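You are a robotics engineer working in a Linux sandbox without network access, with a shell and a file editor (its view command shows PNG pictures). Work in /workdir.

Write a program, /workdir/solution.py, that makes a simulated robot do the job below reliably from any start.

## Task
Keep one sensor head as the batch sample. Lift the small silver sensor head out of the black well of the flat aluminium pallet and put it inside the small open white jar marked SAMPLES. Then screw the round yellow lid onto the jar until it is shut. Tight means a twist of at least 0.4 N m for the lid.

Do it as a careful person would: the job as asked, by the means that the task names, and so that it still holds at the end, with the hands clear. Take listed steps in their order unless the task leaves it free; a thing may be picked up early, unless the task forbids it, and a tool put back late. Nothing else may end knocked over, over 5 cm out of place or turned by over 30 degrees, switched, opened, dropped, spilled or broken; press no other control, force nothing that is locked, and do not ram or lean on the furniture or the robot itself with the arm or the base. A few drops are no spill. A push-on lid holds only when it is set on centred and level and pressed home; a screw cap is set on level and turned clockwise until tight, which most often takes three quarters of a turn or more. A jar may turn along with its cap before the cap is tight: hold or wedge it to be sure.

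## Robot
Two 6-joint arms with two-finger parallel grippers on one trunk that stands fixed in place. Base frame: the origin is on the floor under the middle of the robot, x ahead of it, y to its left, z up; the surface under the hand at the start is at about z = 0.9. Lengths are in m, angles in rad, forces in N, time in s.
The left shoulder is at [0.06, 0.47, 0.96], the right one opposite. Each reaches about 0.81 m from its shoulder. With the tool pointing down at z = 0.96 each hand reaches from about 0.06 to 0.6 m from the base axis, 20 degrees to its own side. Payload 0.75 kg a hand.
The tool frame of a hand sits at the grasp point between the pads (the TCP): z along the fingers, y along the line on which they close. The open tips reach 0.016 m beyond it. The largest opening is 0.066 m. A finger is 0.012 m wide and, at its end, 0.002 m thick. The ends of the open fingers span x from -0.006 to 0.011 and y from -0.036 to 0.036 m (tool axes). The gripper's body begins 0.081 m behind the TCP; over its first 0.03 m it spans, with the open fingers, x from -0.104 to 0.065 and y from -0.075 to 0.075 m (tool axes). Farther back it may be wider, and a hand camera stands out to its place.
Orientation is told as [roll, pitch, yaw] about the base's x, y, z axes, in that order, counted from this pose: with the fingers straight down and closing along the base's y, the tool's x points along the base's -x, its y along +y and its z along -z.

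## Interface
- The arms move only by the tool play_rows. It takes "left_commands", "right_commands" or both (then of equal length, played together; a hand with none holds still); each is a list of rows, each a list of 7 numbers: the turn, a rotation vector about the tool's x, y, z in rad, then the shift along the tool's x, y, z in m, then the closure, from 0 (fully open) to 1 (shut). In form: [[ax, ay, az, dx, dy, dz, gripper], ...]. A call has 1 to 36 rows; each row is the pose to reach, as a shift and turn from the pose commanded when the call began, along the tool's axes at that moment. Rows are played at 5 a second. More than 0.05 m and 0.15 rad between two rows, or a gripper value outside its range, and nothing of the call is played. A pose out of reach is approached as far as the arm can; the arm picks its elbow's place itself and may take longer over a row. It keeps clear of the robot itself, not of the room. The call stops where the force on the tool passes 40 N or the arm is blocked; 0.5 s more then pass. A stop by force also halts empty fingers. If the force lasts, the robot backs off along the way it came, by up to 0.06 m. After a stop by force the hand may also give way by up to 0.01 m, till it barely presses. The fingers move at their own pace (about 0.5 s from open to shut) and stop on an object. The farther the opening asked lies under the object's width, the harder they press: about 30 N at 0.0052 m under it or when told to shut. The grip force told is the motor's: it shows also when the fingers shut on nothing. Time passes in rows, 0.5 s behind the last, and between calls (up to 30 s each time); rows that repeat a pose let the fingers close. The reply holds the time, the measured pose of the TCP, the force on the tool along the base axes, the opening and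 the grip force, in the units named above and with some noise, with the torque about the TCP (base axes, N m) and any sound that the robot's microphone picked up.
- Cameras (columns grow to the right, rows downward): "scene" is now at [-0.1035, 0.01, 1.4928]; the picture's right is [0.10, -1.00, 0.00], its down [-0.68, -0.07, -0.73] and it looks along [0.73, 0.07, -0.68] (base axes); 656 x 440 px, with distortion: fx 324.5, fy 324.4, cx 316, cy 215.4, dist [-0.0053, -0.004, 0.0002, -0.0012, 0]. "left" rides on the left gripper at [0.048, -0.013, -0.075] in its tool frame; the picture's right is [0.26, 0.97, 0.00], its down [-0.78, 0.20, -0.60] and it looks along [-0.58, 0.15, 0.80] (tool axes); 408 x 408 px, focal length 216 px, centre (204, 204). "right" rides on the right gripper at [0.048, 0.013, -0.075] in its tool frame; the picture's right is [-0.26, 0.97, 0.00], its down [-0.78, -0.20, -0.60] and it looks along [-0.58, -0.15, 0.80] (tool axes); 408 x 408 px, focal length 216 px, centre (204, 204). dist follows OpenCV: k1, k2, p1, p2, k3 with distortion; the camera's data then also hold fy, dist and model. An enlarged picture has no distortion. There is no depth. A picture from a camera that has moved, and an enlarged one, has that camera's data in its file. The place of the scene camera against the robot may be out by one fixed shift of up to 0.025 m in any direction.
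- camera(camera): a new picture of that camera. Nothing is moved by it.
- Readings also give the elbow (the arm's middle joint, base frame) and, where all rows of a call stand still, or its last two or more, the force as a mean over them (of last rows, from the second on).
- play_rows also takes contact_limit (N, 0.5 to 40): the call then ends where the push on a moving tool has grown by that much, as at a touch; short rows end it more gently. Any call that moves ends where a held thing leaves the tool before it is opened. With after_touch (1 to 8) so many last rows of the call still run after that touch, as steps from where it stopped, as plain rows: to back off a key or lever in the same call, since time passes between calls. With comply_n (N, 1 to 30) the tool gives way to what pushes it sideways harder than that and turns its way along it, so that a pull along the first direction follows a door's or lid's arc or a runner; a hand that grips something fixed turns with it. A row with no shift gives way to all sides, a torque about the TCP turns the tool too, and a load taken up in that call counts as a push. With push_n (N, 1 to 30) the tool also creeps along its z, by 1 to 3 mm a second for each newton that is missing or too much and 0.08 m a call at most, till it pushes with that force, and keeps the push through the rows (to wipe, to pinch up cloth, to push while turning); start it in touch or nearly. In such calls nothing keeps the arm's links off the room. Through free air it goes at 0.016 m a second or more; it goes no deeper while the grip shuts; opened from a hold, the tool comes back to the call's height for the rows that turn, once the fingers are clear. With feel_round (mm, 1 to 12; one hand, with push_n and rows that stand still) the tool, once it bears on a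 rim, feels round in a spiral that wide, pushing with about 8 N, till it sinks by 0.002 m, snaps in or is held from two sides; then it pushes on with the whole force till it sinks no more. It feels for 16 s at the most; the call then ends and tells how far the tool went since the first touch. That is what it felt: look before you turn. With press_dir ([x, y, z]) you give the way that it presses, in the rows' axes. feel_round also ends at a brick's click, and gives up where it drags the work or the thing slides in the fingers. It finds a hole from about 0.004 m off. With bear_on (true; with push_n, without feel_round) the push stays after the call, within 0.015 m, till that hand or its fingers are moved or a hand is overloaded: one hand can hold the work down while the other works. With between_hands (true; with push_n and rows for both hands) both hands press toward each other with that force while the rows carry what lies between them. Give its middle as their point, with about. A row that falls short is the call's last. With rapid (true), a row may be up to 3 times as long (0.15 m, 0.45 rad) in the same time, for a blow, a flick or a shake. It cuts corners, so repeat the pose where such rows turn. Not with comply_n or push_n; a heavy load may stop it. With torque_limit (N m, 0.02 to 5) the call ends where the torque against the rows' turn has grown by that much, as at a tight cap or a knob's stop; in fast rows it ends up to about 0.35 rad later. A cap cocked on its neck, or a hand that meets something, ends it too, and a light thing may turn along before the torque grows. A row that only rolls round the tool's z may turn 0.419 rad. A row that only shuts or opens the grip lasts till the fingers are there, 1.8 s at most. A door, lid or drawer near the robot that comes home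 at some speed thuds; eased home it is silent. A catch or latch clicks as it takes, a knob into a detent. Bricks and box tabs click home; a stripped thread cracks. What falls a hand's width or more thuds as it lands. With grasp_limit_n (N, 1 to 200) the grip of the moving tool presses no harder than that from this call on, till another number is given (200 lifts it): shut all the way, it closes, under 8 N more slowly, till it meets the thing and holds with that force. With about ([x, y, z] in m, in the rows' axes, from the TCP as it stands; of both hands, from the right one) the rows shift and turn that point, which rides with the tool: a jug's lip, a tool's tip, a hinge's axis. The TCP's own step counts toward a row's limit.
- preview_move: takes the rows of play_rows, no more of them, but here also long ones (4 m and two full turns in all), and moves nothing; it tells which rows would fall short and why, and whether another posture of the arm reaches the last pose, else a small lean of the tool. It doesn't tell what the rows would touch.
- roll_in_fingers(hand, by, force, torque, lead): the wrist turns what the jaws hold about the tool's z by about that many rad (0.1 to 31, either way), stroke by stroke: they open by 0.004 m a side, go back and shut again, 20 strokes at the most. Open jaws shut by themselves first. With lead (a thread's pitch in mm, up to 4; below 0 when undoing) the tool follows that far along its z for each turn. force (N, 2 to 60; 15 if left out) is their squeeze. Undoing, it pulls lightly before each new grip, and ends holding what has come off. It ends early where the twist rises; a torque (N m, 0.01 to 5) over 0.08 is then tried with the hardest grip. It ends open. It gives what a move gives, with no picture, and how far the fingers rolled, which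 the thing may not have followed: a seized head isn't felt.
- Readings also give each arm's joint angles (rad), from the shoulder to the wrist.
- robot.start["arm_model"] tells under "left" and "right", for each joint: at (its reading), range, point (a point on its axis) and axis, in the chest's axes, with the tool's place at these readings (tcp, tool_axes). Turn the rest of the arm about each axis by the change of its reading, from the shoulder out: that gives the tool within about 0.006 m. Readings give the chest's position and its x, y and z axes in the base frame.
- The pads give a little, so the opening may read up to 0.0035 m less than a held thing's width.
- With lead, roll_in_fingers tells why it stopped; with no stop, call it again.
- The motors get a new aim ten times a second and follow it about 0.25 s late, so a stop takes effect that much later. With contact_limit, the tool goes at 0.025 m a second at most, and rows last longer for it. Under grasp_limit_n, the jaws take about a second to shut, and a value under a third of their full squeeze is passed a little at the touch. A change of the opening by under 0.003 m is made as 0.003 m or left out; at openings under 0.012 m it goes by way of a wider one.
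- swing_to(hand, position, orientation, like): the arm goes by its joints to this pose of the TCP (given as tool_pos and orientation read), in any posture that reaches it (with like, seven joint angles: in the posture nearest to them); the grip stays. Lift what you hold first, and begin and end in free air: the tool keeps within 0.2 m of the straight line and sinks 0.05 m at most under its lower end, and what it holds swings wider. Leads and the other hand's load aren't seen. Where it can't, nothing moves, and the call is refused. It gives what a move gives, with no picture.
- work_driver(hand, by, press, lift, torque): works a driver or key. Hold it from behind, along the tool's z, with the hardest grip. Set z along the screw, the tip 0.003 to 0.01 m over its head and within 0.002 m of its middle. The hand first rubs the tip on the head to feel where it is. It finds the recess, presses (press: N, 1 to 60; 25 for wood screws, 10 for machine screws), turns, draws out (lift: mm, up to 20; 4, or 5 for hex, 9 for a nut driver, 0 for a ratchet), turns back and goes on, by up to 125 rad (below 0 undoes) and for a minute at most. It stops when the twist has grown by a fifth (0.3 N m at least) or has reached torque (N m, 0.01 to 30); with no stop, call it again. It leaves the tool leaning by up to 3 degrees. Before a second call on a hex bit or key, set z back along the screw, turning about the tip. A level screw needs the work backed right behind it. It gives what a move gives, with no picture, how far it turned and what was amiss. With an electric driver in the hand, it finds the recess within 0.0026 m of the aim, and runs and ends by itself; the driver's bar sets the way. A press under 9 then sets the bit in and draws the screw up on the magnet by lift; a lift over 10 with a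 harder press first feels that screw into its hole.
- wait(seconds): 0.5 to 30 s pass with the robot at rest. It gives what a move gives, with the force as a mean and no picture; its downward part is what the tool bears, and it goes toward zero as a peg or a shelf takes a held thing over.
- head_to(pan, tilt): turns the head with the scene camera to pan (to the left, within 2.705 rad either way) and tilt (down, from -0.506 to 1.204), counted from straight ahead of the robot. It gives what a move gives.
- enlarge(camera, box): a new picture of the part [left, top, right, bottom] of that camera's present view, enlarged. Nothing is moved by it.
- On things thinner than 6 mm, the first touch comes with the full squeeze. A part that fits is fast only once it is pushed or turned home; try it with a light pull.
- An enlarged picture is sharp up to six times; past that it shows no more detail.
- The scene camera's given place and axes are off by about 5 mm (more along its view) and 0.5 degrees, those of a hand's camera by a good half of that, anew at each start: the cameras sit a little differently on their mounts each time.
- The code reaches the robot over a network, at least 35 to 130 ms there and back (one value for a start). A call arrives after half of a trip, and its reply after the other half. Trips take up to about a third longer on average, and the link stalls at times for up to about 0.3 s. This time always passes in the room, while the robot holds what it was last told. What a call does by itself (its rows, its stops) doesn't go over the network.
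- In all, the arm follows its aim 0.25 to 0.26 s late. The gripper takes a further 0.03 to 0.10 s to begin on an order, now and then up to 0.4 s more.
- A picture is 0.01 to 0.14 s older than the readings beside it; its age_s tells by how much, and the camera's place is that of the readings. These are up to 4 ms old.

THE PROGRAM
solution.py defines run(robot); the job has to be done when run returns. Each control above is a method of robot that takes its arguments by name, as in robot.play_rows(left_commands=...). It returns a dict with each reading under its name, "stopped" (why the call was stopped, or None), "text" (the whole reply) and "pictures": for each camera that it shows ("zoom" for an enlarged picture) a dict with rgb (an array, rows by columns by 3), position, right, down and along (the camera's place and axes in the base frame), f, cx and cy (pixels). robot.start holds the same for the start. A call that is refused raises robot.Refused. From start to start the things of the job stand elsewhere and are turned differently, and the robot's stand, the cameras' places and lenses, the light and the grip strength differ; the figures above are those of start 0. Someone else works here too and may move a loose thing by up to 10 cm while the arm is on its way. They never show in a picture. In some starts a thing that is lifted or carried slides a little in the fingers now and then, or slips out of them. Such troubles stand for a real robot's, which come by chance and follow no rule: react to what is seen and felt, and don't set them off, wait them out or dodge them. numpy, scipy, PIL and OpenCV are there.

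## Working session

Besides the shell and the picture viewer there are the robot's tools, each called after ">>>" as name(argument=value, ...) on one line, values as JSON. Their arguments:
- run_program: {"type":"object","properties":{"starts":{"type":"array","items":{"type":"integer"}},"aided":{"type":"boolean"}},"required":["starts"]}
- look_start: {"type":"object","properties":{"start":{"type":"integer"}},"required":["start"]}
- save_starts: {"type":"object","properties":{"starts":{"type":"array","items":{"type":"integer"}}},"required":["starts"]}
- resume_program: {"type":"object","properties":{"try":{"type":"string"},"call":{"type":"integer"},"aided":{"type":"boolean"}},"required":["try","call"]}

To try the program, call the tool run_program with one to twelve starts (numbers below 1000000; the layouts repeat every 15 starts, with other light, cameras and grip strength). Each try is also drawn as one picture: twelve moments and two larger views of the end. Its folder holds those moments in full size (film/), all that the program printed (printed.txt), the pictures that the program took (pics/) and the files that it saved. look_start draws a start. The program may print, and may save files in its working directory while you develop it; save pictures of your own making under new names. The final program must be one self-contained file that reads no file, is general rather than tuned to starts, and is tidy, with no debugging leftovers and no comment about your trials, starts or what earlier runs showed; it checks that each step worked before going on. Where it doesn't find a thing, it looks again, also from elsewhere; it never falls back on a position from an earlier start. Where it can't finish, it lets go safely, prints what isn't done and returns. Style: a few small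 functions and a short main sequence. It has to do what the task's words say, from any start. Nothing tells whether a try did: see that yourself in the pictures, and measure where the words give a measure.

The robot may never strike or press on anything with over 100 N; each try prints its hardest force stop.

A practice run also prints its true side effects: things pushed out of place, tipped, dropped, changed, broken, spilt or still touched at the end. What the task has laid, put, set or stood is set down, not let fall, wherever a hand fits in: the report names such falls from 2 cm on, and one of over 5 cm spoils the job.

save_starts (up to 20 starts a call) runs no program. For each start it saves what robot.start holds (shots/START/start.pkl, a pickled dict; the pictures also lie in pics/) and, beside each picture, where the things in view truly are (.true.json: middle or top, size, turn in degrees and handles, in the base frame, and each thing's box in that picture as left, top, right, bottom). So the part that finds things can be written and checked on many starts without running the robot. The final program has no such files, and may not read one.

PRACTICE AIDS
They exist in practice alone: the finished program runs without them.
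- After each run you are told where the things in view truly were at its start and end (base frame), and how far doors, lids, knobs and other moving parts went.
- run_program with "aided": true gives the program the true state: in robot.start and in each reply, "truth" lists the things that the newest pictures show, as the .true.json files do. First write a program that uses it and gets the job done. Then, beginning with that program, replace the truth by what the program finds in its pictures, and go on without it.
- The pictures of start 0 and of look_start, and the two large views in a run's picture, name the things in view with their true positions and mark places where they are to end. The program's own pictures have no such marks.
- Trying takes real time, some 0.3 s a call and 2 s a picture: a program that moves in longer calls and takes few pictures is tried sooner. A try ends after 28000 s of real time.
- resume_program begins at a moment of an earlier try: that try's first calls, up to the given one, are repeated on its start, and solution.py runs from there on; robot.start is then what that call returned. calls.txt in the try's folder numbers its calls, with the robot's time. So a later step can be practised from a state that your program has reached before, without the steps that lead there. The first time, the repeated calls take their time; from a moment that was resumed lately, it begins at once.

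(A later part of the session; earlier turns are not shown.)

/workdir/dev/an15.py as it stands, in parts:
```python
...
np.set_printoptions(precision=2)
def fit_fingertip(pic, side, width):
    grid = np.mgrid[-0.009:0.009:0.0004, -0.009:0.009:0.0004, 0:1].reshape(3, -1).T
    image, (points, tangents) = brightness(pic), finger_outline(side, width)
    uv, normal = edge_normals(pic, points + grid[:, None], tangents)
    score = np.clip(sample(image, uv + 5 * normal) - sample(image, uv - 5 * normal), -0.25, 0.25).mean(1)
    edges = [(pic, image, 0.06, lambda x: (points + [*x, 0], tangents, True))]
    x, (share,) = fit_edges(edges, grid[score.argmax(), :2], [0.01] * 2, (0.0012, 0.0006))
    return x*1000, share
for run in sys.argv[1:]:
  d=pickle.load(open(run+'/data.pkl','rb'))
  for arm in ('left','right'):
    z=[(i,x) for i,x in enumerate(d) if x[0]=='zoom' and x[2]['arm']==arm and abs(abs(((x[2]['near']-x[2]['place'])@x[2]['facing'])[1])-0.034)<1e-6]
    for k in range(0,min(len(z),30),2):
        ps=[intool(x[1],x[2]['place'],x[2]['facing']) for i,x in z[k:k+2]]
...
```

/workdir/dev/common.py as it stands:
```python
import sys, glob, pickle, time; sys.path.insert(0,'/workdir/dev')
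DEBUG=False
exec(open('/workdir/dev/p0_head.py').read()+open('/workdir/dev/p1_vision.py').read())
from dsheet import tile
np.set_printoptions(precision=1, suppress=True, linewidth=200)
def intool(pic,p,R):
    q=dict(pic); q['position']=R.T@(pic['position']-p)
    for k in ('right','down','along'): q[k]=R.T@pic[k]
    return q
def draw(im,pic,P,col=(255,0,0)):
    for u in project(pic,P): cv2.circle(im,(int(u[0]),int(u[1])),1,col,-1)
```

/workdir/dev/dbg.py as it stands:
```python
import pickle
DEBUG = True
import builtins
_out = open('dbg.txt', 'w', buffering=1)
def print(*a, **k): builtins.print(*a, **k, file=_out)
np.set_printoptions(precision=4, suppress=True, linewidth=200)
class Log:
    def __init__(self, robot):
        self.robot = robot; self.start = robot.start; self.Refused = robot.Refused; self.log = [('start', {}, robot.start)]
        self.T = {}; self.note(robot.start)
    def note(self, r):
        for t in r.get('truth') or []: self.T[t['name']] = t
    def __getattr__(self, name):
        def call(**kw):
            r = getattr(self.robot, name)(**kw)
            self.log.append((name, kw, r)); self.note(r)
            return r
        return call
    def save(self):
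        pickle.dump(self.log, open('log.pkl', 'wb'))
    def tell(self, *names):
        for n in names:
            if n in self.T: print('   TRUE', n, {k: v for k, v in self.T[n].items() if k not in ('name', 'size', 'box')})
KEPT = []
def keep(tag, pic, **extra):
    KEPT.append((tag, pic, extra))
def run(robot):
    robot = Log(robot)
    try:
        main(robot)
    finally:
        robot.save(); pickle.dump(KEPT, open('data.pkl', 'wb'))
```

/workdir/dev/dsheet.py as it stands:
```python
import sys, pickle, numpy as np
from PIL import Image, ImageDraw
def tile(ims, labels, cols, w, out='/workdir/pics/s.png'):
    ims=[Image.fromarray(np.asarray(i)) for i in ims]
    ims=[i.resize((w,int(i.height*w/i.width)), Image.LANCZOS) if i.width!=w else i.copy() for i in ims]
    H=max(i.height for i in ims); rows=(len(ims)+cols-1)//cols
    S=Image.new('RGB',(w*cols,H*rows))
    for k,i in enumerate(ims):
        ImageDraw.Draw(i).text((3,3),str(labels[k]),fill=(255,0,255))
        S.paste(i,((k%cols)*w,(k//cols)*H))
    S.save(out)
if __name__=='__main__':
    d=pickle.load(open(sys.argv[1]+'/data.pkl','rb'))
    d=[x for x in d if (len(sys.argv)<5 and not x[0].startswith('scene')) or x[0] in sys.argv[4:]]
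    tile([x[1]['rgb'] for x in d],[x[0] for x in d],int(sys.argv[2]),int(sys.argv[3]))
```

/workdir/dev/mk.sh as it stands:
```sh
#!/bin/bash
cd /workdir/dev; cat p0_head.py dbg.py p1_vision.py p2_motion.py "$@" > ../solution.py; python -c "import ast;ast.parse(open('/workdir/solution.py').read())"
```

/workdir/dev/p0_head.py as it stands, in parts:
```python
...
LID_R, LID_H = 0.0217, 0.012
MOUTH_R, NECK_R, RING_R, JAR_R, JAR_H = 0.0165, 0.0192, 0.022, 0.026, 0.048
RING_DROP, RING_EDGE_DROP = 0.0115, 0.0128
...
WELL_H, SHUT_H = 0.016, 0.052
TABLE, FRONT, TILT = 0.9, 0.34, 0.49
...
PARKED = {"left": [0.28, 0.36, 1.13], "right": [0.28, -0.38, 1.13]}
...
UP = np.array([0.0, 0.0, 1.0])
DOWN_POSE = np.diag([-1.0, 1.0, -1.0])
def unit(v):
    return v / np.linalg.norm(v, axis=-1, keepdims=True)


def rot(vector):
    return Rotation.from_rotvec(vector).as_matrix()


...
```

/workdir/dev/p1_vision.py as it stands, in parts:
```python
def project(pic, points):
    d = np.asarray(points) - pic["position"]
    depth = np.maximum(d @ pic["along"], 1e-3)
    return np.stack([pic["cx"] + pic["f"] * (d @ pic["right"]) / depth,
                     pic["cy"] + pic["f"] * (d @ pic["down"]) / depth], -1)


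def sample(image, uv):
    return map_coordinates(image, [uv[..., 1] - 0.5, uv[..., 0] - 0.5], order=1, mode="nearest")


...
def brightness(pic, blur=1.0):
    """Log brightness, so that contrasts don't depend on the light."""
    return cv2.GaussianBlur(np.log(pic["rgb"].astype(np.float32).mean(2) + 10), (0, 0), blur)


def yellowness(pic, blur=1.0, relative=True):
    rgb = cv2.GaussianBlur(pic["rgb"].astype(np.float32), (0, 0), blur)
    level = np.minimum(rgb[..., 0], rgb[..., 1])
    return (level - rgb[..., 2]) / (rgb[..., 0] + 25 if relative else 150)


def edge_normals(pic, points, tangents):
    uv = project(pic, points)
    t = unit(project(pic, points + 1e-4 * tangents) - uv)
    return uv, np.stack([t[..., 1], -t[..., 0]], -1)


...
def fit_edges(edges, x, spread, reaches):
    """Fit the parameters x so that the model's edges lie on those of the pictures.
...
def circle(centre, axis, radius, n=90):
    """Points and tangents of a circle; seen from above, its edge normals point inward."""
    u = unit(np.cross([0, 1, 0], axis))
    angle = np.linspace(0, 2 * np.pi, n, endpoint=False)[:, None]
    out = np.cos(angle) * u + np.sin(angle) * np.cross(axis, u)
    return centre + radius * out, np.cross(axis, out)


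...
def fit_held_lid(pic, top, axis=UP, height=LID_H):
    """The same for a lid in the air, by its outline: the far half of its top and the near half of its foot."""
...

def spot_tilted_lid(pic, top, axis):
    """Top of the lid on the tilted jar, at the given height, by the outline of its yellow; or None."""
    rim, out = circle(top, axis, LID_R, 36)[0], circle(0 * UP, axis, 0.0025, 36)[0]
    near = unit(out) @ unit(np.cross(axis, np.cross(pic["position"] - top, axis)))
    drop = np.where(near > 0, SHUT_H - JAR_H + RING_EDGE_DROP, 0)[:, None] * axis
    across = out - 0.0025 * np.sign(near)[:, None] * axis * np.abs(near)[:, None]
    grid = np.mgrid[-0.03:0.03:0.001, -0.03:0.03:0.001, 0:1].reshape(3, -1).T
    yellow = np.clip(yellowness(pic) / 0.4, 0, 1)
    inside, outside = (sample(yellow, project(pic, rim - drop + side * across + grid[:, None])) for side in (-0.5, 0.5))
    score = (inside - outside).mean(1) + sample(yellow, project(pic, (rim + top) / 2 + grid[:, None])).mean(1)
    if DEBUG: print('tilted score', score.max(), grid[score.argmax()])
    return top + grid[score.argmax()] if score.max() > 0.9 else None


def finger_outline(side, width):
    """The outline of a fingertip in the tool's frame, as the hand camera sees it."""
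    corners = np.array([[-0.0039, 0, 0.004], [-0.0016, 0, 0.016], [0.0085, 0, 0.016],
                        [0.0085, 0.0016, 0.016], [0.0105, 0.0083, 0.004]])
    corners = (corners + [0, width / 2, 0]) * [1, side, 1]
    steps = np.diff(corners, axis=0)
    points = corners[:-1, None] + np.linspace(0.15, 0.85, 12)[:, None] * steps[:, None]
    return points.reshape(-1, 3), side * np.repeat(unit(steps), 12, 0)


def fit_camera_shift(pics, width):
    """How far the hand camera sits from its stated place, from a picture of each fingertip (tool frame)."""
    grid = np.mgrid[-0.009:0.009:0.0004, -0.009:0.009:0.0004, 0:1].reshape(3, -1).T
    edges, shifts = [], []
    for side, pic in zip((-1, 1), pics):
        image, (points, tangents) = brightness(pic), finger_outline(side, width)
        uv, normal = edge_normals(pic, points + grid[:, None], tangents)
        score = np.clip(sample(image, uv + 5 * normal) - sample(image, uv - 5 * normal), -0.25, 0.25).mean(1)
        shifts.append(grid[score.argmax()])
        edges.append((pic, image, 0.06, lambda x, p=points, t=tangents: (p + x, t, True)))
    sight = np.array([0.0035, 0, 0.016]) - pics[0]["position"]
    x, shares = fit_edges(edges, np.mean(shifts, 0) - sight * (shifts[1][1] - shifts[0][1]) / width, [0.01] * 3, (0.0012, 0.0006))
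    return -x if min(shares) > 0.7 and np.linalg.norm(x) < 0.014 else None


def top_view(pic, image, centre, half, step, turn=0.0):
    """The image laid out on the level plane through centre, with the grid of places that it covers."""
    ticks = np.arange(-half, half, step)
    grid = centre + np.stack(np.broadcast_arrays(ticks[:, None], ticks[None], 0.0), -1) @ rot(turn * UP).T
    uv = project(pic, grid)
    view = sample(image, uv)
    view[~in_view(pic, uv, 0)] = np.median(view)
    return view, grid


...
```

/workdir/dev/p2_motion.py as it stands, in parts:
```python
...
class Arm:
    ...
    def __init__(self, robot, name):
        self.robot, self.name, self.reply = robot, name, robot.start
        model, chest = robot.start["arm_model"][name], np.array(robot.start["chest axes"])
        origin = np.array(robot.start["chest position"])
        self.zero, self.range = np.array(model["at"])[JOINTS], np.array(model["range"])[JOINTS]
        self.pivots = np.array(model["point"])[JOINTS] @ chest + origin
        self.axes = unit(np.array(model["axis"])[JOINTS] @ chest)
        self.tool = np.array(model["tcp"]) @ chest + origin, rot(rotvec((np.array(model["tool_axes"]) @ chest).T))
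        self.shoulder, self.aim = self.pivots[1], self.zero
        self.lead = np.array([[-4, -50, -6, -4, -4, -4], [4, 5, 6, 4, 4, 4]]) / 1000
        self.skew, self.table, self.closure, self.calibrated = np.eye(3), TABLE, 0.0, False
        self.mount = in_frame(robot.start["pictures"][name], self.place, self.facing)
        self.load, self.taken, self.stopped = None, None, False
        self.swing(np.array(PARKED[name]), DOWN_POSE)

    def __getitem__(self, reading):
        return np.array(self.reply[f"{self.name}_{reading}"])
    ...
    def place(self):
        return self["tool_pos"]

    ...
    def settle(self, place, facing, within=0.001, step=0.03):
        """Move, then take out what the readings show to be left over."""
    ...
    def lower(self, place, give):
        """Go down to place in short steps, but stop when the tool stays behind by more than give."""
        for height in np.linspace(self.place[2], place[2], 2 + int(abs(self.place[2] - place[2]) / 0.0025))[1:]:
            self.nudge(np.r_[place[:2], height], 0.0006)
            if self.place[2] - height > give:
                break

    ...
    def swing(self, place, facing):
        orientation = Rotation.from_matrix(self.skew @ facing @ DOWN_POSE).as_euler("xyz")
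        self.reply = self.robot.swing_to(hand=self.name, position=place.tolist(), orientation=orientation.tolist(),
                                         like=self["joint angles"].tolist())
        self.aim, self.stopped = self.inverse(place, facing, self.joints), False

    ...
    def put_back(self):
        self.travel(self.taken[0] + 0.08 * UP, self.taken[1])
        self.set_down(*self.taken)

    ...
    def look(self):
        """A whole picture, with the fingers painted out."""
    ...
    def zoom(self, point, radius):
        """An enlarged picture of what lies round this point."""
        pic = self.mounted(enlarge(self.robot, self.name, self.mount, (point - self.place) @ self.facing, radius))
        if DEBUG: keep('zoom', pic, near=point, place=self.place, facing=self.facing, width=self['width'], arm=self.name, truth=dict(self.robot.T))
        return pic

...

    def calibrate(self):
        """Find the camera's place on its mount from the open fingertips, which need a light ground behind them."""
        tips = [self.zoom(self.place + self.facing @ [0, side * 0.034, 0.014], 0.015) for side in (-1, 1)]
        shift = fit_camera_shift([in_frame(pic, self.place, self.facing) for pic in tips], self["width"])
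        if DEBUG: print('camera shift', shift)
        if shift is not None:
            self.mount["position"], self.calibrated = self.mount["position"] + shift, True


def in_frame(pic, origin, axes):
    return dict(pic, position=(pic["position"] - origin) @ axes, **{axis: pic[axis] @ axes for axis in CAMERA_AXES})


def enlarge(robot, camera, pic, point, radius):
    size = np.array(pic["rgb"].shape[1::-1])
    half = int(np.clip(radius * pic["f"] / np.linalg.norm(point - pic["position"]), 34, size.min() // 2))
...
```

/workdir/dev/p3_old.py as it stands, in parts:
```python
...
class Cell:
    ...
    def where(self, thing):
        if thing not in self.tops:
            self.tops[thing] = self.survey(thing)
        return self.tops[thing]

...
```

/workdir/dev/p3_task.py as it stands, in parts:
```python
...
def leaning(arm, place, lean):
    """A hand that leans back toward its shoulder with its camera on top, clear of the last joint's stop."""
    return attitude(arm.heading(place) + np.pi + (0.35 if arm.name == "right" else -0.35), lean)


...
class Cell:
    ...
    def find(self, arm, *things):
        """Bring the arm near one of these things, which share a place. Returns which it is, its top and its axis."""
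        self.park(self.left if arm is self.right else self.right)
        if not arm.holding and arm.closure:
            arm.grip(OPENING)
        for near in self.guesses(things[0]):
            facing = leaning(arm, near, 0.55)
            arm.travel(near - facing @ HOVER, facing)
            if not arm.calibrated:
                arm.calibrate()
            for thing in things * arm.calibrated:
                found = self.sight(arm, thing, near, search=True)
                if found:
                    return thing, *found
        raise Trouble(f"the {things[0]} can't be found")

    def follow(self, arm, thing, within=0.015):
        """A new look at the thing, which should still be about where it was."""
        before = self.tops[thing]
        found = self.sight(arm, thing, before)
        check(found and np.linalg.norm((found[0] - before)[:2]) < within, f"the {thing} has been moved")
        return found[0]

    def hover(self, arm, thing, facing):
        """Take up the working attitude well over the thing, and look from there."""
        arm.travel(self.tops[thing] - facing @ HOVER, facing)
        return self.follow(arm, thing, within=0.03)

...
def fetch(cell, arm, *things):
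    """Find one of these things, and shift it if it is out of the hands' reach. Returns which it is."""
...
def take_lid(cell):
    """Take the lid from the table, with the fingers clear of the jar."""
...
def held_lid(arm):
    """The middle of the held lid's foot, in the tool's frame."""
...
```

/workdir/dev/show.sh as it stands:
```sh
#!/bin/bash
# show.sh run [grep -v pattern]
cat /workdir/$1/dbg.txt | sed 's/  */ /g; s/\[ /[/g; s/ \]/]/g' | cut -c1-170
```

View /workdir/pics/s.png

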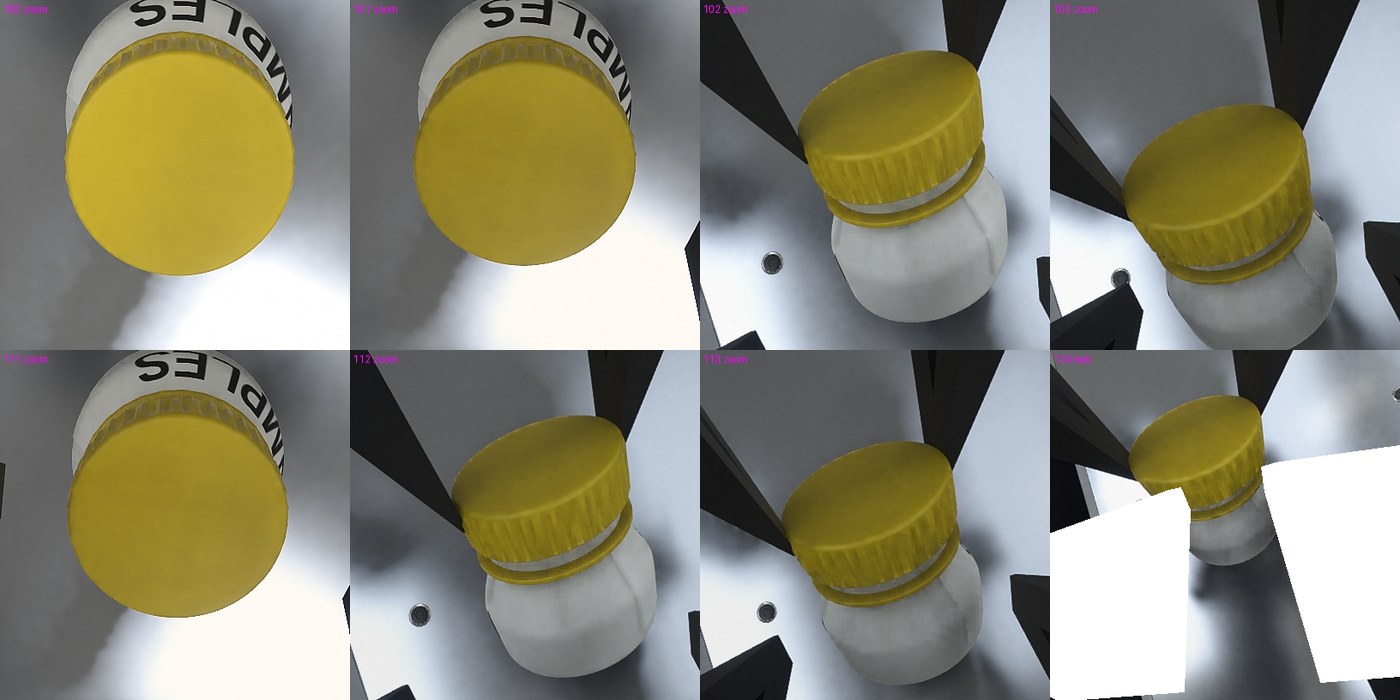

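```bash
cd /workdir; cat > dev/an16.py <<'E'
import sys,pickle; sys.path.insert(0,'/workdir/dev')
from common import *
np.set_printoptions(precision=1)
TILT=0.49
def spot3(pic, top, axis):
    rim, out = circle(top, axis, LID_R, 36)[0], circle(0 * UP, axis, 0.002, 36)[0]
    near = unit(out) @ unit(np.cross(axis, np.cross(pic["position"] - top, axis)))
    drop = np.where(near > 0, SHUT_H - JAR_H + RING_EDGE_DROP+0.001, 0)[:, None] * axis
    across = out - 0.002 * np.sign(near)[:, None] * axis * np.abs(near)[:, None]
    ray = (top - pic["position"]) / (top - pic["position"])[2]
    grid = np.mgrid[-0.03:0.03:0.001, -0.03:0.03:0.001, -0.009:0.018:0.003].reshape(3, -1).T @ [[1,0,0],[0,1,0],ray]
    yellow = np.clip(yellowness(pic) / 0.4, 0, 1)
    inside, outside = (sample(yellow, project(pic, rim - drop + side * across + grid[:, None])) for side in (-0.5, 0.5))
    score = (inside - outside).mean(1) + sample(yellow, project(pic, (rim + top) / 2 + grid[:, None])).mean(1)
    return top + grid[score.argmax()], score.max()
ims=[]
for run in sorted(glob.glob('runs/019_*')+glob.glob('runs/020_*')):
    d=pickle.load(open(run+'/data.pkl','rb'))
    z=[(i,x) for i,x in enumerate(d) if x[0]=='zoom' and x[2]['arm']=='right' and x[2]['truth']['sample jar']['tilt']>15]
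    for i,x in z:
        pic=x[1]; F=x[2]['facing']; toward=unit(F[:,2]*[1,1,0]); axis=rot(TILT*np.cross(UP,toward))@UP
        top=x[2]['near']+0.01*axis
        a=spot_tilted_lid(pic,top,axis); t=time.time(); b,s=spot3(pic,top,axis); t=time.time()-t
        f=fit_held_lid(pic,b,axis,height=0.0178)
        T=x[2]['truth']['lid']; tt=np.array(T['centre'])+0.006*axis
        print(run[5:],i,'2d',(a-tt)*1000,'3d',(b-tt)*1000,'%.2f'%s,'fit',f and (f[0]-tt)*1000, f and (f[1]-axis)*1000,T['tilt'],'%.1f'%t)
        im=pic['rgb'].copy()
        draw(im,pic,circle(b,axis,LID_R)[0]); draw(im,pic,circle(b-0.0178*axis,axis,LID_R)[0])
        if f: draw(im,pic,circle(f[0],f[1],LID_R)[0],(0,0,255))
        ims.append(im)
tile(ims[:18],range(18),6,260)
E
python dev/an16.py
```

```text
019_start16 49 2d [-4.3  2.8 -1.3] 3d [-4.3  3.8 -1.3] 1.86 fit [-4.2  3.3 -1. ] [-5.5 -6.8  4. ] 28 0.3
019_start16 50 2d [-4.3  3.8 -2.3] 3d [-4.4  1.8  0.7] 1.87 fit [-4.8  3.4 -1.3] [-6.8 -4.1  2.7] 28 0.2
019_start24 63 2d [ 5.4  3.6 -7.3] 3d [ 4.7 -2.7 -1.3] 1.88 fit [ 4.1 -2.8 -1.5] [-11.5 -24.7  13. ] 27 0.2
019_start24 64 2d [ 3.4  4.6 -7.3] 3d [ 3.9 -2.6 -1.3] 1.88 fit [ 3.8 -2.9 -1.2] [-12.1 -23.9  12.6] 27 0.2
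019_start3 47 2d [0.6 0.8 5.7] 3d [0.6 0.8 5.7] 1.92 fit [1.2 1.9 4.2] [16.2 -0.4 -1.6] 28 0.2
019_start3 48 2d [0.6 0.8 5.7] 3d [0.6 0.8 5.7] 1.92 fit [0.4 2.  4.1] [20.9 -1.7 -1.4] 28 0.2
019_start6 99 2d [-7.   3.6  2.7] 3d [-7.1  5.6 -0.3] 1.91 fit [-7.1  7.1 -2.1] [ 5.5  8.4 -5. ] 29 0.2
019_start6 100 2d [-7.   4.6  2.7] 3d [-7.2  6.5 -0.3] 1.90 fit [-7.2  7.7 -1.3] [10.6  8.2 -5.3] 29 0.2
020_start17 139 2d [ 6.2  6.1 -3.8] 3d [ 5.9 -3.4  5.2] 1.93 fit [ 6.  -3.7  5.7] [-25.3  -0.8   0.9] 28 0.2
020_start17 140 2d [ 3.2  5.1 -3.8] 3d [ 5.2 -3.2  5.2] 1.96 fit [ 4.7 -3.4  6. ] [-26.7  -0.2   0.6] 28 0.2
020_start19 102 2d [ 5.4  9.  -9.8] 3d [ 4.2 -3.3  2.2] 1.98 fit [ 3.8 -2.8  1.8] [-3.1 -7.5  4.2] 28 0.2
020_start19 103 2d [  1.4   7.  -10.8] 3d [ 2.7 -2.   1.2] 1.97 fit [ 2.8 -2.3  1.2] [-1.1 -4.7  2.6] 28 0.2
020_start19 112 2d [ 3.7  0.1 -4.6] 3d [ 4.5 -3.1  1.4] 1.98 fit [ 4.1 -3.   1.4] [-14.2  18.2  -8.4] 30 0.2
020_start19 113 2d [ 2.6  0.1 -4.6] 3d [ 3.7 -2.9  1.4] 1.98 fit [ 3.4 -2.6  1.1] [-14.5  18.8  -8.7] 30 0.2
020_start24 66 2d [ 2.9  5.8 -8.9] 3d [ 4.1 -2.7  0.1] 1.89 fit [ 4.  -2.  -1.1] [  4.4 -19.7   9.9] 27 0.2
020_start24 67 2d [ 3.9  4.8 -8.9] 3d [ 3.1 -3.2  0.1] 1.88 fit [ 3.3 -2.3 -1.2] [ -2.9 -19.5  10.2] 27 0.2
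020_start6 54 2d [-5.6  4.3  0.6] 3d [-5.6  5.3  0.6] 1.91 fit [-5.9  5.6 -0.1] [13.2 -3.6  0.7] 29 0.2
020_start6 55 2d [-6.7  6.3  0.6] 3d [-6.7  6.3  0.6] 1.91 fit [-6.5  6.8  0.2] [22.4 -5.7  1.1] 29 0.2
```

View /workdir/pics/s.png

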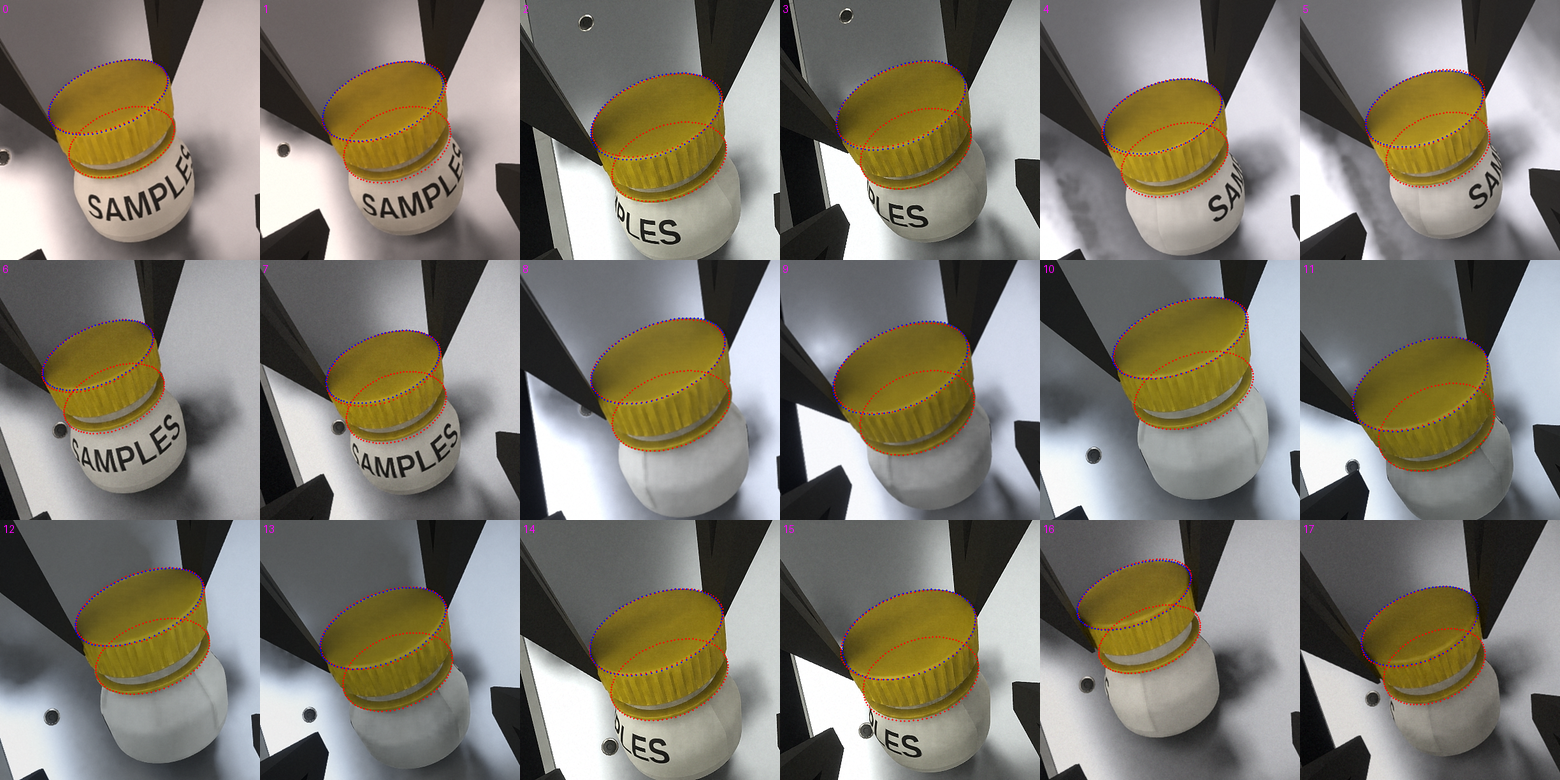

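```bash
cd /workdir/dev; cp p1_vision.py p1_b.py; cp p2_motion.py p2_b.py; cp p3_task.py p3_b.py; python - <<'E'
import re
s=open('p1_vision.py').read()
a=s.index('def spot_tilted_lid'); b=s.index('def finger_outline')
s=s[:a]+'''def spot_tilted_lid(pic, top, axis):
    """Top of the lid on the tilted jar, by the outline of its yellow; or None."""
    rim, out = circle(top, axis, LID_R, 36)[0], circle(0 * UP, axis, 0.002, 36)[0]
    near = unit(out) @ unit(np.cross(axis, np.cross(pic["position"] - top, axis)))
    drop = np.where(near > 0, SHUT_H - JAR_H + RING_EDGE_DROP + 0.001, 0)[:, None] * axis
    across = out - 0.002 * near[:, None] * axis
    ray = top - pic["position"]
    grid = np.mgrid[-0.03:0.03:0.001, -0.03:0.03:0.001, -0.012:0.02:0.003].reshape(3, -1).T @ [[1, 0, 0], [0, 1, 0], ray / ray[2]]
    yellow = np.clip(yellowness(pic) / 0.4, 0, 1)
    inside, outside = (sample(yellow, project(pic, rim - drop + side * across + grid[:, None])) for side in (-0.5, 0.5))
    score = (inside - outside).mean(1) + sample(yellow, project(pic, (rim + top) / 2 + grid[:, None])).mean(1)
    if DEBUG: print('tilted score', score.max(), grid[score.argmax()])
    return top + grid[score.argmax()] if score.max() > 1.3 else None


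'''+s[b:]
a=s.index('def fit_camera_shift'); b=s.index('def top_view')
s=s[:a]+'''def fit_fingertip(pic, side, width):
    """How far a fingertip seems to lie from its place, along the tool's x and y; or None. It needs a light ground."""
    grid = np.mgrid[-0.009:0.009:0.0004, -0.009:0.009:0.0004, 0:1].reshape(3, -1).T
    image, (points, tangents) = brightness(pic), finger_outline(side, width)
    uv, normal = edge_normals(pic, points + grid[:, None], tangents)
    score = np.clip(sample(image, uv + 5 * normal) - sample(image, uv - 5 * normal), -0.25, 0.25).mean(1)
    edges = [(pic, image, 0.06, lambda x: (points + [*x, 0], tangents, True))]
    x, (share,) = fit_edges(edges, grid[score.argmax(), :2], [0.01, 0.01], (0.0012, 0.0006))
    if DEBUG: print('tip', side, x, share)
    return np.r_[x, 0] if share > 0.85 else None


'''+s[b:]
open('p1_vision.py','w').write(s)

s=open('p2_motion.py').read()
a=s.index('    def calibrate(self):'); b=s.index('def in_frame')
s=s[:a]+'''    def calibrate(self):
        """Find the camera's place on its mount from where it sees the open fingertips. Tells whether it is known."""
        missing = [side for side in (-1, 1) if self.tips.get(side) is None]
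        for side in missing:
            pic = self.zoom(self.place + self.facing @ [0.003, side * 0.035, 0.011], 0.018)
            self.tips[side] = fit_fingertip(in_frame(pic, self.place, self.facing), side, self["width"])
        known = all(tip is not None for tip in self.tips.values())
        if known and missing:
            sight, spread = [0.0035, 0, 0.016] - self.mount["position"], (self.tips[1] - self.tips[-1])[1] / self["width"]
            self.mount["position"] += spread * sight - (self.tips[1] + self.tips[-1]) / 2
            if DEBUG: print('camera shift', spread * sight - (self.tips[1] + self.tips[-1]) / 2)
        return known


'''+s[b:]
s=s.replace("self.skew, self.table, self.closure, self.calibrated = np.eye(3), TABLE, 0.0, False","self.skew, self.table, self.closure, self.tips = np.eye(3), TABLE, 0.0, {}")
s=s.replace("""        self.swing(np.array(PARKED[name]), DOWN_POSE)
""","""        self.swing(np.array(PARKED[name]), DOWN_POSE)
        self.calibrate()
""")
open('p2_motion.py','w').write(s)

s=open('p3_task.py').read()
s=s.replace("""            if not arm.calibrated:
                arm.calibrate()
            for thing in things * arm.calibrated:
""","""            for thing in things if arm.calibrate() else ():
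""")
open('p3_task.py','w').write(s)
E
cat > x4.py <<'E'


def start_lid(cell):
    arm = cell.left
    thing = fetch(cell, arm, "jar", "shut jar")
    facing = leaning(arm, cell.tops[thing], 0)
    take_lid(cell)
    for k in range(4):
        mouth = cell.hover(arm, "jar", facing)
        arm.swing(arm.place, arm.facing)
        arm.settle(mouth - facing @ [0.035, 0, 0.05], facing, within=0.003, step=0.01)
        mouth, foot = cell.follow(arm, "jar"), held_lid(arm)
        off = 0.002 * np.array([np.cos(k * 1.6), np.sin(k * 1.6), 0])
        arm.settle(mouth + off + 0.008 * UP - facing @ foot, facing, within=0.001, step=0.01)
        aim = mouth + off - arm.facing @ foot
        arm.lower(aim - 0.01 * UP, give=0.0025)
        print('contact', arm.place + arm.facing @ foot - mouth); arm.look(); cell.robot.tell('lid', 'sample jar')
        t = arm.reply['t']
        arm.reply = cell.robot.play_rows(left_commands=[[0, 0, 0, 0, 0, 0, 1]] * 3, push_n=6, feel_round=4)
        print('FEEL', arm.reply['t'] - t, arm.reply['stopped'], '|', ' '.join(l for l in arm.reply['text'].split('\n') if not l.startswith(('left_', 'right_', 'chest', 'head', 't:'))))
        print('after', arm.place + arm.facing @ foot - mouth, arm['force']); arm.look(); cell.robot.tell('lid', 'sample jar')
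        arm.aim = arm.joints
        cell.tops['jar'][:2] = arm.place[:2]
    arm.put_back()


STEPS = {start_lid: 'x'}
E
./mk.sh p3_task.py x4.py
```

```text
(no output)
```

>>> run_program(starts=[19,17,20], aided=true)

```text
start 19: the program crashed; ended at 413 s after 503 calls; force stops 1, the hardest at 40 N; side effects: sample jar was pushed out of place; sample jar/cap is still touched; picture: runs/021_start19/film.png
truly, at the start (base frame, m): sensor head middle [0.52, -0.14, 0.921], turned -90.0 degrees; sample jar middle [0.389, 0.06, 0.924], turned -154.0 degrees; lid middle [0.46, 0.1, 0.906], turned -90.0 degrees; conveyor pallet middle [0.52, -0.14, 0.912], turned -90.0 degrees; red emergency stop button middle [0.598, 0.245, 0.965], slid to 0.0 (shut 0.0, open 0.006); blue reset button middle [0.603, 0.325, 0.95], slid to -0.0 (shut 0.0, open 0.003); main switch middle [0.657, 0.235, 0.954], turned to 90.0 degrees (shut 0.0, open 90.0)
truly, at the end (base frame, m): sensor head middle [0.52, -0.14, 0.921], turned -90.0 degrees; sample jar middle [0.461, 0.102, 0.924], turned 121.0 degrees; lid middle [0.461, 0.102, 0.949], turned -91.0 degrees; red emergency stop button middle [0.598, 0.245, 0.965], slid to 0.0 (shut 0.0, open 0.006); conveyor pallet middle [0.52, -0.14, 0.912], turned -90.0 degrees; top right drawer middle [0.477, -0.068, 0.748], slid to 0.0 (shut 0.0, open 0.36); curing drawer middle [0.76, 0.035, 0.927], slid to 0.0 (shut 0.0, open 0.115); cure time dial middle [0.77, 0.08, 1.019], turned to 0.0 degrees (shut 0.0, open 110.0); glue dose dial middle [0.657, 0.415, 0.954], turned to 55.0 degrees (shut 0.0, open 110.0); green glue button middle [0.603, 0.475, 0.95], slid to -0.0 (shut 0.0, open 0.003); middle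 right drawer middle [0.47, -0.068, 0.583], slid to 0.0 (shut 0.0, open 0.36); ring binder middle [0.55, 0.36, 0.644], turned -90.0 degrees; shuttle switch middle [0.657, 0.475, 0.954], turned to 0.0 degrees (shut 0.0, open 70.0)
truly, parts that move: red emergency stop button slides from 0 (shut) to 6 (open) mm: 0 at the start, 0 to 0 on the way, 0 at the end; blue reset button slides from 0 (shut) to 3 (open) mm: -0 at the start, -0 to -0 on the way, -0 at the end; main switch turns from 0 (shut) to 90 (open) degrees: 90 at the start, 90 to 90 on the way, 90 at the end; black camera button slides from 0 (shut) to 3 (open) mm: -0 at the start, -0 to -0 on the way, -0 at the end; white gauge button slides from 0 (shut) to 3 (open) mm: -0 at the start, -0 to -0 on the way, -0 at the end; green glue button slides from 0 (shut) to 3 (open) mm: -0 at the start, -0 to -0 on the way, -0 at the end; transfer switch turns from 0 (shut) to 70 (open) degrees: 0 at the start, 0 to 0 on the way, 0 at the end; conveyor switch turns from 0 (shut) to 70 (open) degrees: 0 at the start, 0 to 0 on the way, 0 at the end
Traceback (most recent call last):
  File "solution.py", line 69, in run
    main(robot)
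    ~~~~^^^^^^^
  File "solution.py", line 986, in main
    arm.put_back()
    ~~~~~~~~~~~~^^
  File "solution.py", line 541, in put_back
    self.set_down(*self.taken)
    ~~~~~~~~~~~~~^^^^^^^^^^^^^
  File "solution.py", line 534, in set_down
    self.settle(place + 0.004 * UP, facing, within=0.003, step=0.01)
    ~~~~~~~~~~~^^^^^^^^^^^^^^^^^^^^^^^^^^^^^^^^^^^^^^^^^^^^^^^^^^^^^
  File "solution.py", line 491, in settle
    self.move(place, facing, step)
    ~~~~~~~~~^^^^^^^^^^^^^^^^^^^^^
  File "solution.py", line 465, in move
    self.play(aims, hold=1)
    ~~~~~~~~~^^^^^^^^^^^^^^
  File "solution.py", line 447, in play
    raise Trouble(self.reply["stopped"])
<run_path>.Trouble: stopped in row 9 (left hand): the force on the tool passed its limit at 40 N (the readings are from after the stop); the commanded pose is now the measured one

start 17: the program crashed; ended at 402 s after 490 calls; force stops 1, the hardest at 48 N; side effects: sample jar was pushed out of place; sample jar/cap is still touched; picture: runs/021_start17/film.png
truly, at the start (base frame, m): sensor head middle [0.47, -0.04, 0.921], turned -90.0 degrees; sample jar middle [0.321, 0.133, 0.924], turned -148.0 degrees; lid middle [0.41, 0.2, 0.906], turned -90.0 degrees; red emergency stop button middle [0.548, 0.345, 0.965], slid to 0.0 (shut 0.0, open 0.006); blue reset button middle [0.553, 0.425, 0.95], slid to -0.0 (shut 0.0, open 0.003); conveyor pallet middle [0.47, -0.04, 0.912], turned -90.0 degrees; main switch middle [0.607, 0.335, 0.954], turned to 90.0 degrees (shut 0.0, open 90.0); conveyor switch middle [0.607, 0.395, 0.954], turned to 0.0 degrees (shut 0.0, open 70.0)
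truly, at the end (base frame, m): sensor head middle [0.47, -0.04, 0.921], turned -90.0 degrees; sample jar middle [0.413, 0.2, 0.924], turned 141.0 degrees; lid middle [0.413, 0.2, 0.949], turned -93.0 degrees; red emergency stop button middle [0.548, 0.345, 0.965], slid to 0.0 (shut 0.0, open 0.006); main switch middle [0.607, 0.335, 0.954], turned to 90.0 degrees (shut 0.0, open 90.0); conveyor pallet middle [0.47, -0.04, 0.912], turned -90.0 degrees; blue reset button middle [0.553, 0.425, 0.95], slid to -0.0 (shut 0.0, open 0.003); top right drawer middle [0.427, 0.032, 0.748], slid to 0.0 (shut 0.0, open 0.36); curing drawer middle [0.71, 0.135, 0.927], slid to 0.0 (shut 0.0, open 0.115); black camera button middle [0.553, 0.475, 0.95], slid to -0.0 (shut 0.0, open 0.003); cure time dial middle [0.72, 0.18, 1.019], turned to 0.0 degrees (shut 0.0, open 110.0); white gauge button middle [0.553, 0.525, 0.95], slid to -0.0 (shut 0.0, open 0.003); middle right drawer middle [0.42, 0.032, 0.583], slid to 0.0 (shut 0.0, open 0.36); ring binder middle [0.5, 0.46, 0.644], turned -90.0 degrees
truly, parts that move: red emergency stop button slides from 0 (shut) to 6 (open) mm: 0 at the start, 0 to 0 on the way, 0 at the end; blue reset button slides from 0 (shut) to 3 (open) mm: -0 at the start, -0 to -0 on the way, -0 at the end; main switch turns from 0 (shut) to 90 (open) degrees: 90 at the start, 90 to 90 on the way, 90 at the end; conveyor switch turns from 0 (shut) to 70 (open) degrees: 0 at the start, 0 to 0 on the way, 0 at the end; white gauge button slides from 0 (shut) to 3 (open) mm: -0 at the start, -0 to -0 on the way, -0 at the end; transfer switch turns from 0 (shut) to 70 (open) degrees: 0 at the start, 0 to 0 on the way, 0 at the end; green glue button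 slides from 0 (shut) to 3 (open) mm: -0 at the start, -0 to -0 on the way, -0 at the end; shuttle switch turns from 0 (shut) to 70 (open) degrees: 0 at the start, 0 to 0 on the way, 0 at the end
Traceback (most recent call last):
  File "solution.py", line 69, in run
    main(robot)
    ~~~~^^^^^^^
  File "solution.py", line 986, in main
    arm.put_back()
    ~~~~~~~~~~~~^^
  File "solution.py", line 541, in put_back
    self.set_down(*self.taken)
    ~~~~~~~~~~~~~^^^^^^^^^^^^^
  File "solution.py", line 534, in set_down
    self.settle(place + 0.004 * UP, facing, within=0.003, step=0.01)
    ~~~~~~~~~~~^^^^^^^^^^^^^^^^^^^^^^^^^^^^^^^^^^^^^^^^^^^^^^^^^^^^^
  File "solution.py", line 491, in settle
    self.move(place, facing, step)
    ~~~~~~~~~^^^^^^^^^^^^^^^^^^^^^
  File "solution.py", line 465, in move
    self.play(aims, hold=1)
    ~~~~~~~~~^^^^^^^^^^^^^^
  File "solution.py", line 447, in play
    raise Trouble(self.reply["stopped"])
<run_path>.Trouble: stopped in row 9 (left hand): the force on the tool passed its limit at 48 N (the readings are from after the stop); the commanded pose is now the measured one

start 20: the program crashed; ended at 406 s after 474 calls; force stops 1, the hardest at 46 N; side effects: sample jar was pushed out of place; sample jar/cap is still touched; picture: runs/021_start20/film.png
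truly, at the start (base frame, m): sensor head middle [0.47, -0.09, 0.921], turned -90.0 degrees; sample jar middle [0.334, 0.095, 0.924], turned -176.0 degrees; lid middle [0.41, 0.15, 0.906], turned -90.0 degrees; red emergency stop button middle [0.548, 0.295, 0.965], slid to 0.0 (shut 0.0, open 0.006); blue reset button middle [0.553, 0.375, 0.95], slid to -0.0 (shut 0.0, open 0.003); main switch middle [0.607, 0.285, 0.954], turned to 90.0 degrees (shut 0.0, open 90.0); conveyor pallet middle [0.47, -0.09, 0.912], turned -90.0 degrees; conveyor switch middle [0.607, 0.345, 0.954], turned to 0.0 degrees (shut 0.0, open 70.0); black camera button middle [0.553, 0.425, 0.95], slid to -0.0 (shut 0.0, open 0.003); transfer switch middle [0.607, 0.405, 0.954], turned to 0.0 degrees (shut 0.0, open 70.0); white gauge button middle [0.553, 0.475, 0.95], slid to -0.0 (shut 0.0, open 0.003); cure time dial middle [0.72, 0.13, 1.019], turned to 0.0 degrees (shut 0.0, open 110.0); top right drawer middle [0.427, -0.018, 0.748], slid to 0.0 (shut 0.0, open 0.36)
truly, at the end (base frame, m): sensor head middle [0.47, -0.09, 0.921], turned -90.0 degrees; sample jar middle [0.409, 0.151, 0.925], turned 112.0 degrees; lid middle [0.409, 0.151, 0.95], turned -91.0 degrees; red emergency stop button middle [0.548, 0.295, 0.965], slid to 0.0 (shut 0.0, open 0.006); conveyor pallet middle [0.47, -0.09, 0.912], turned -90.0 degrees; blue reset button middle [0.553, 0.375, 0.95], slid to -0.0 (shut 0.0, open 0.003); top right drawer middle [0.427, -0.018, 0.748], slid to 0.0 (shut 0.0, open 0.36); curing drawer middle [0.71, 0.085, 0.927], slid to 0.0 (shut 0.0, open 0.115); cure time dial middle [0.72, 0.13, 1.019], turned to 0.0 degrees (shut 0.0, open 110.0); purple start button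 middle [0.72, 0.04, 1.015], slid to -0.0 (shut 0.0, open 0.003); middle right drawer middle [0.42, -0.018, 0.583], slid to 0.0 (shut 0.0, open 0.36); ring binder middle [0.5, 0.41, 0.644], turned -90.0 degrees
truly, parts that move: red emergency stop button slides from 0 (shut) to 6 (open) mm: 0 at the start, 0 to 0 on the way, 0 at the end; blue reset button slides from 0 (shut) to 3 (open) mm: -0 at the start, -0 to -0 on the way, -0 at the end; main switch turns from 0 (shut) to 90 (open) degrees: 90 at the start, 90 to 90 on the way, 90 at the end; conveyor switch turns from 0 (shut) to 70 (open) degrees: 0 at the start, 0 to 0 on the way, 0 at the end; black camera button slides from 0 (shut) to 3 (open) mm: -0 at the start, -0 to -0 on the way, -0 at the end; transfer switch turns from 0 (shut) to 70 (open) degrees: 0 at the start, 0 to 0 on the way, 0 at the end; white gauge button slides from 0 (shut) to 3 (open) mm: -0 at the start, -0 to -0 on the way, -0 at the end; cure time dial turns from 0 (shut) to 110 (open) degrees: 0 at the start, 0 to 0 on the way, 0 at the end
Traceback (most recent call last):
  File "solution.py", line 69, in run
    main(robot)
    ~~~~^^^^^^^
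  File "solution.py", line 986, in main
    arm.put_back()
    ~~~~~~~~~~~~^^
  File "solution.py", line 541, in put_back
    self.set_down(*self.taken)
    ~~~~~~~~~~~~~^^^^^^^^^^^^^
  File "solution.py", line 534, in set_down
    self.settle(place + 0.004 * UP, facing, within=0.003, step=0.01)
    ~~~~~~~~~~~^^^^^^^^^^^^^^^^^^^^^^^^^^^^^^^^^^^^^^^^^^^^^^^^^^^^^
  File "solution.py", line 491, in settle
    self.move(place, facing, step)
    ~~~~~~~~~^^^^^^^^^^^^^^^^^^^^^
  File "solution.py", line 465, in move
    self.play(aims, hold=1)
    ~~~~~~~~~^^^^^^^^^^^^^^
  File "solution.py", line 447, in play
    raise Trouble(self.reply["stopped"])
<run_path>.Trouble: stopped in row 10 (left hand): the force on the tool passed its limit at 46 N (the readings are from after the stop); the commanded pose is now the measured one
```

```bash
cd /workdir; for s in 19 17 20; do echo "--- $s"; dev/show.sh runs/021_start$s | grep -E '^(tip|camera|contact|after|TROUBLE| TRUE (lid|sample)|held \[)' | sed 's/.foot_top_z.*//' | head -22; grep FEEL runs/021_start$s/dbg.txt | cut -c1-420; done
```

```text
--- 19
tip -1 [0.0003 0.0024] 0.8958333333333334
tip 1 [-0.0002 0.002] 1.0
camera shift [0.0003 -0.0023 -0.0006]
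tip -1 [0.001 0.0012] 1.0
tip 1 [0.0013 -0.0004] 0.875
camera shift [-0.0001 -0.0001 -0.0021]
held [0.0005 -0.0003 0.0085] [-0.0075 -0.0162 -0.9998]
contact [0.0014 0.0006 -0.0013]
 TRUE lid {'centre': [0.391, 0.061, 0.954], 'yaw': -11.0, 'tilt': 2, 
 TRUE sample jar {'centre': [0.39, 0.059, 0.924], 'yaw': -154.0, 'tilt': 1, 
after [-0.001 -0. -0.0071] [-1.1 1.1 1.]
 TRUE lid {'centre': [0.388, 0.06, 0.949], 'yaw': -11.0, 'tilt': 1, 
 TRUE sample jar {'centre': [0.388, 0.06, 0.924], 'yaw': -159.0, 'tilt': 1, 
TROUBLE: the jar has been moved
 TRUE lid {'centre': [0.376, 0.093, 1.046], 'yaw': -11.0, 'tilt': 3, 
 TRUE sample jar {'centre': [0.377, 0.092, 1.022], 'yaw': -159.0, 'tilt': 3, 
TROUBLE: the jar can't be found
 TRUE lid {'centre': [0.417, 0.26, 1.004], 'yaw': 12.0, 'tilt': 35, 
 TRUE sample jar {'centre': [0.425, 0.249, 0.984], 'yaw': -141.0, 'tilt': 35, 
TROUBLE: the jar can't be found
 TRUE lid {'centre': [0.419, 0.26, 1.009], 'yaw': 12.0, 'tilt': 34, 
 TRUE sample jar {'centre': [0.427, 0.249, 0.989], 'yaw': -141.0, 'tilt': 34, 
FEEL 12.600000000000009 stopped in row 3 (left hand): it sank and bears again, or is held from two sides; the commanded pose is now the measured one | left joints allow a turn about the tool's z of: [5.76, -0.175] the left tool went since the first touch: [-0.003, 0.0011, -0.0056] stopped in row 3 (left hand): it sank and bears again, or is held from two sides; the commanded pose is now the measured one
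--- 17
tip -1 [0.0013 -0.0024] 0.9791666666666666
tip 1 [0.0008 -0.0014] 1.0
camera shift [-0.0017 0.0021 0.0015]
tip -1 [0.0002 -0.0027] 0.7916666666666666
tip 1 [0.0007 0.0012] 1.0
held [0.0008 -0.0002 0.0096] [0.0465 -0.0323 -0.9984]
contact [0.0013 0.0005 -0.0046]
 TRUE lid {'centre': [0.321, 0.133, 0.95], 'yaw': -21.0, 'tilt': 6, 
 TRUE sample jar {'centre': [0.321, 0.133, 0.924], 'yaw': -147.0, 'tilt': 1, 
after [-0.0078 -0.0007 -0.0061] [5. -8.1 9.3]
 TRUE lid {'centre': [0.312, 0.131, 0.948], 'yaw': -21.0, 'tilt': 1, 
 TRUE sample jar {'centre': [0.312, 0.131, 0.924], 'yaw': -148.0, 'tilt': 1, 
TROUBLE: the jar has been moved
 TRUE lid {'centre': [0.303, 0.166, 1.035], 'yaw': -22.0, 'tilt': 2, 
 TRUE sample jar {'centre': [0.303, 0.165, 1.01], 'yaw': -148.0, 'tilt': 2, 
TROUBLE: the jar can't be found
 TRUE lid {'centre': [0.415, 0.257, 1.012], 'yaw': 3.0, 'tilt': 34, 
 TRUE sample jar {'centre': [0.425, 0.247, 0.992], 'yaw': -130.0, 'tilt': 34, 
TROUBLE: the jar can't be found
 TRUE lid {'centre': [0.416, 0.26, 1.013], 'yaw': 4.0, 'tilt': 34, 
 TRUE sample jar {'centre': [0.425, 0.249, 0.992], 'yaw': -130.0, 'tilt': 34, 
TROUBLE: the jar can't be found
FEEL 12.5 None | left joints allow a turn about the tool's z of: [5.76, -0.175] the left tool went since the first touch: [-0.01, -0.0002, -0.0011]
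--- 20
tip -1 [0.0007 -0.0009] 0.9791666666666666
tip 1 [0.0008 -0.0004] 1.0
camera shift [-0.0012 0.0007 0.0008]
tip -1 [-0.0021 0.0015] 1.0
tip 1 [-0.0018 0.002] 0.9583333333333334
camera shift [0.0017 -0.0018 0.0006]
held [-0.0003 0.0001 0.0054] [-0.0113 -0.0183 -0.9998]
contact [0.0016 0.0001 0.0043]
 TRUE lid {'centre': [0.334, 0.095, 0.959], 'yaw': -20.0, 'tilt': 1, 
 TRUE sample jar {'centre': [0.334, 0.095, 0.924], 'yaw': -176.0, 'tilt': 0, 
after [-0.0083 -0.0037 -0.0065] [12.7 -16.2 14.5]
 TRUE lid {'centre': [0.324, 0.091, 0.948], 'yaw': -20.0, 'tilt': 0, 
 TRUE sample jar {'centre': [0.324, 0.091, 0.924], 'yaw': -176.0, 'tilt': 0, 
TROUBLE: the jar has been moved
 TRUE lid {'centre': [0.316, 0.124, 1.039], 'yaw': -20.0, 'tilt': 1, 
 TRUE sample jar {'centre': [0.316, 0.124, 1.015], 'yaw': -176.0, 'tilt': 1, 
TROUBLE: the jar can't be found
 TRUE lid {'centre': [0.416, 0.26, 1.007], 'yaw': 3.0, 'tilt': 30, 
 TRUE sample jar {'centre': [0.423, 0.25, 0.986], 'yaw': -155.0, 'tilt': 30, 
TROUBLE: the jar can't be found
 TRUE lid {'centre': [0.419, 0.259, 1.012], 'yaw': 4.0, 'tilt': 30, 
 TRUE sample jar {'centre': [0.426, 0.249, 0.991], 'yaw': -155.0, 'tilt': 30, 
FEEL 15.600000000000001 None | left joints allow a turn about the tool's z of: [5.76, -0.175] the left tool went since the first touch: [-0.0104, -0.0036, 0.0]
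```

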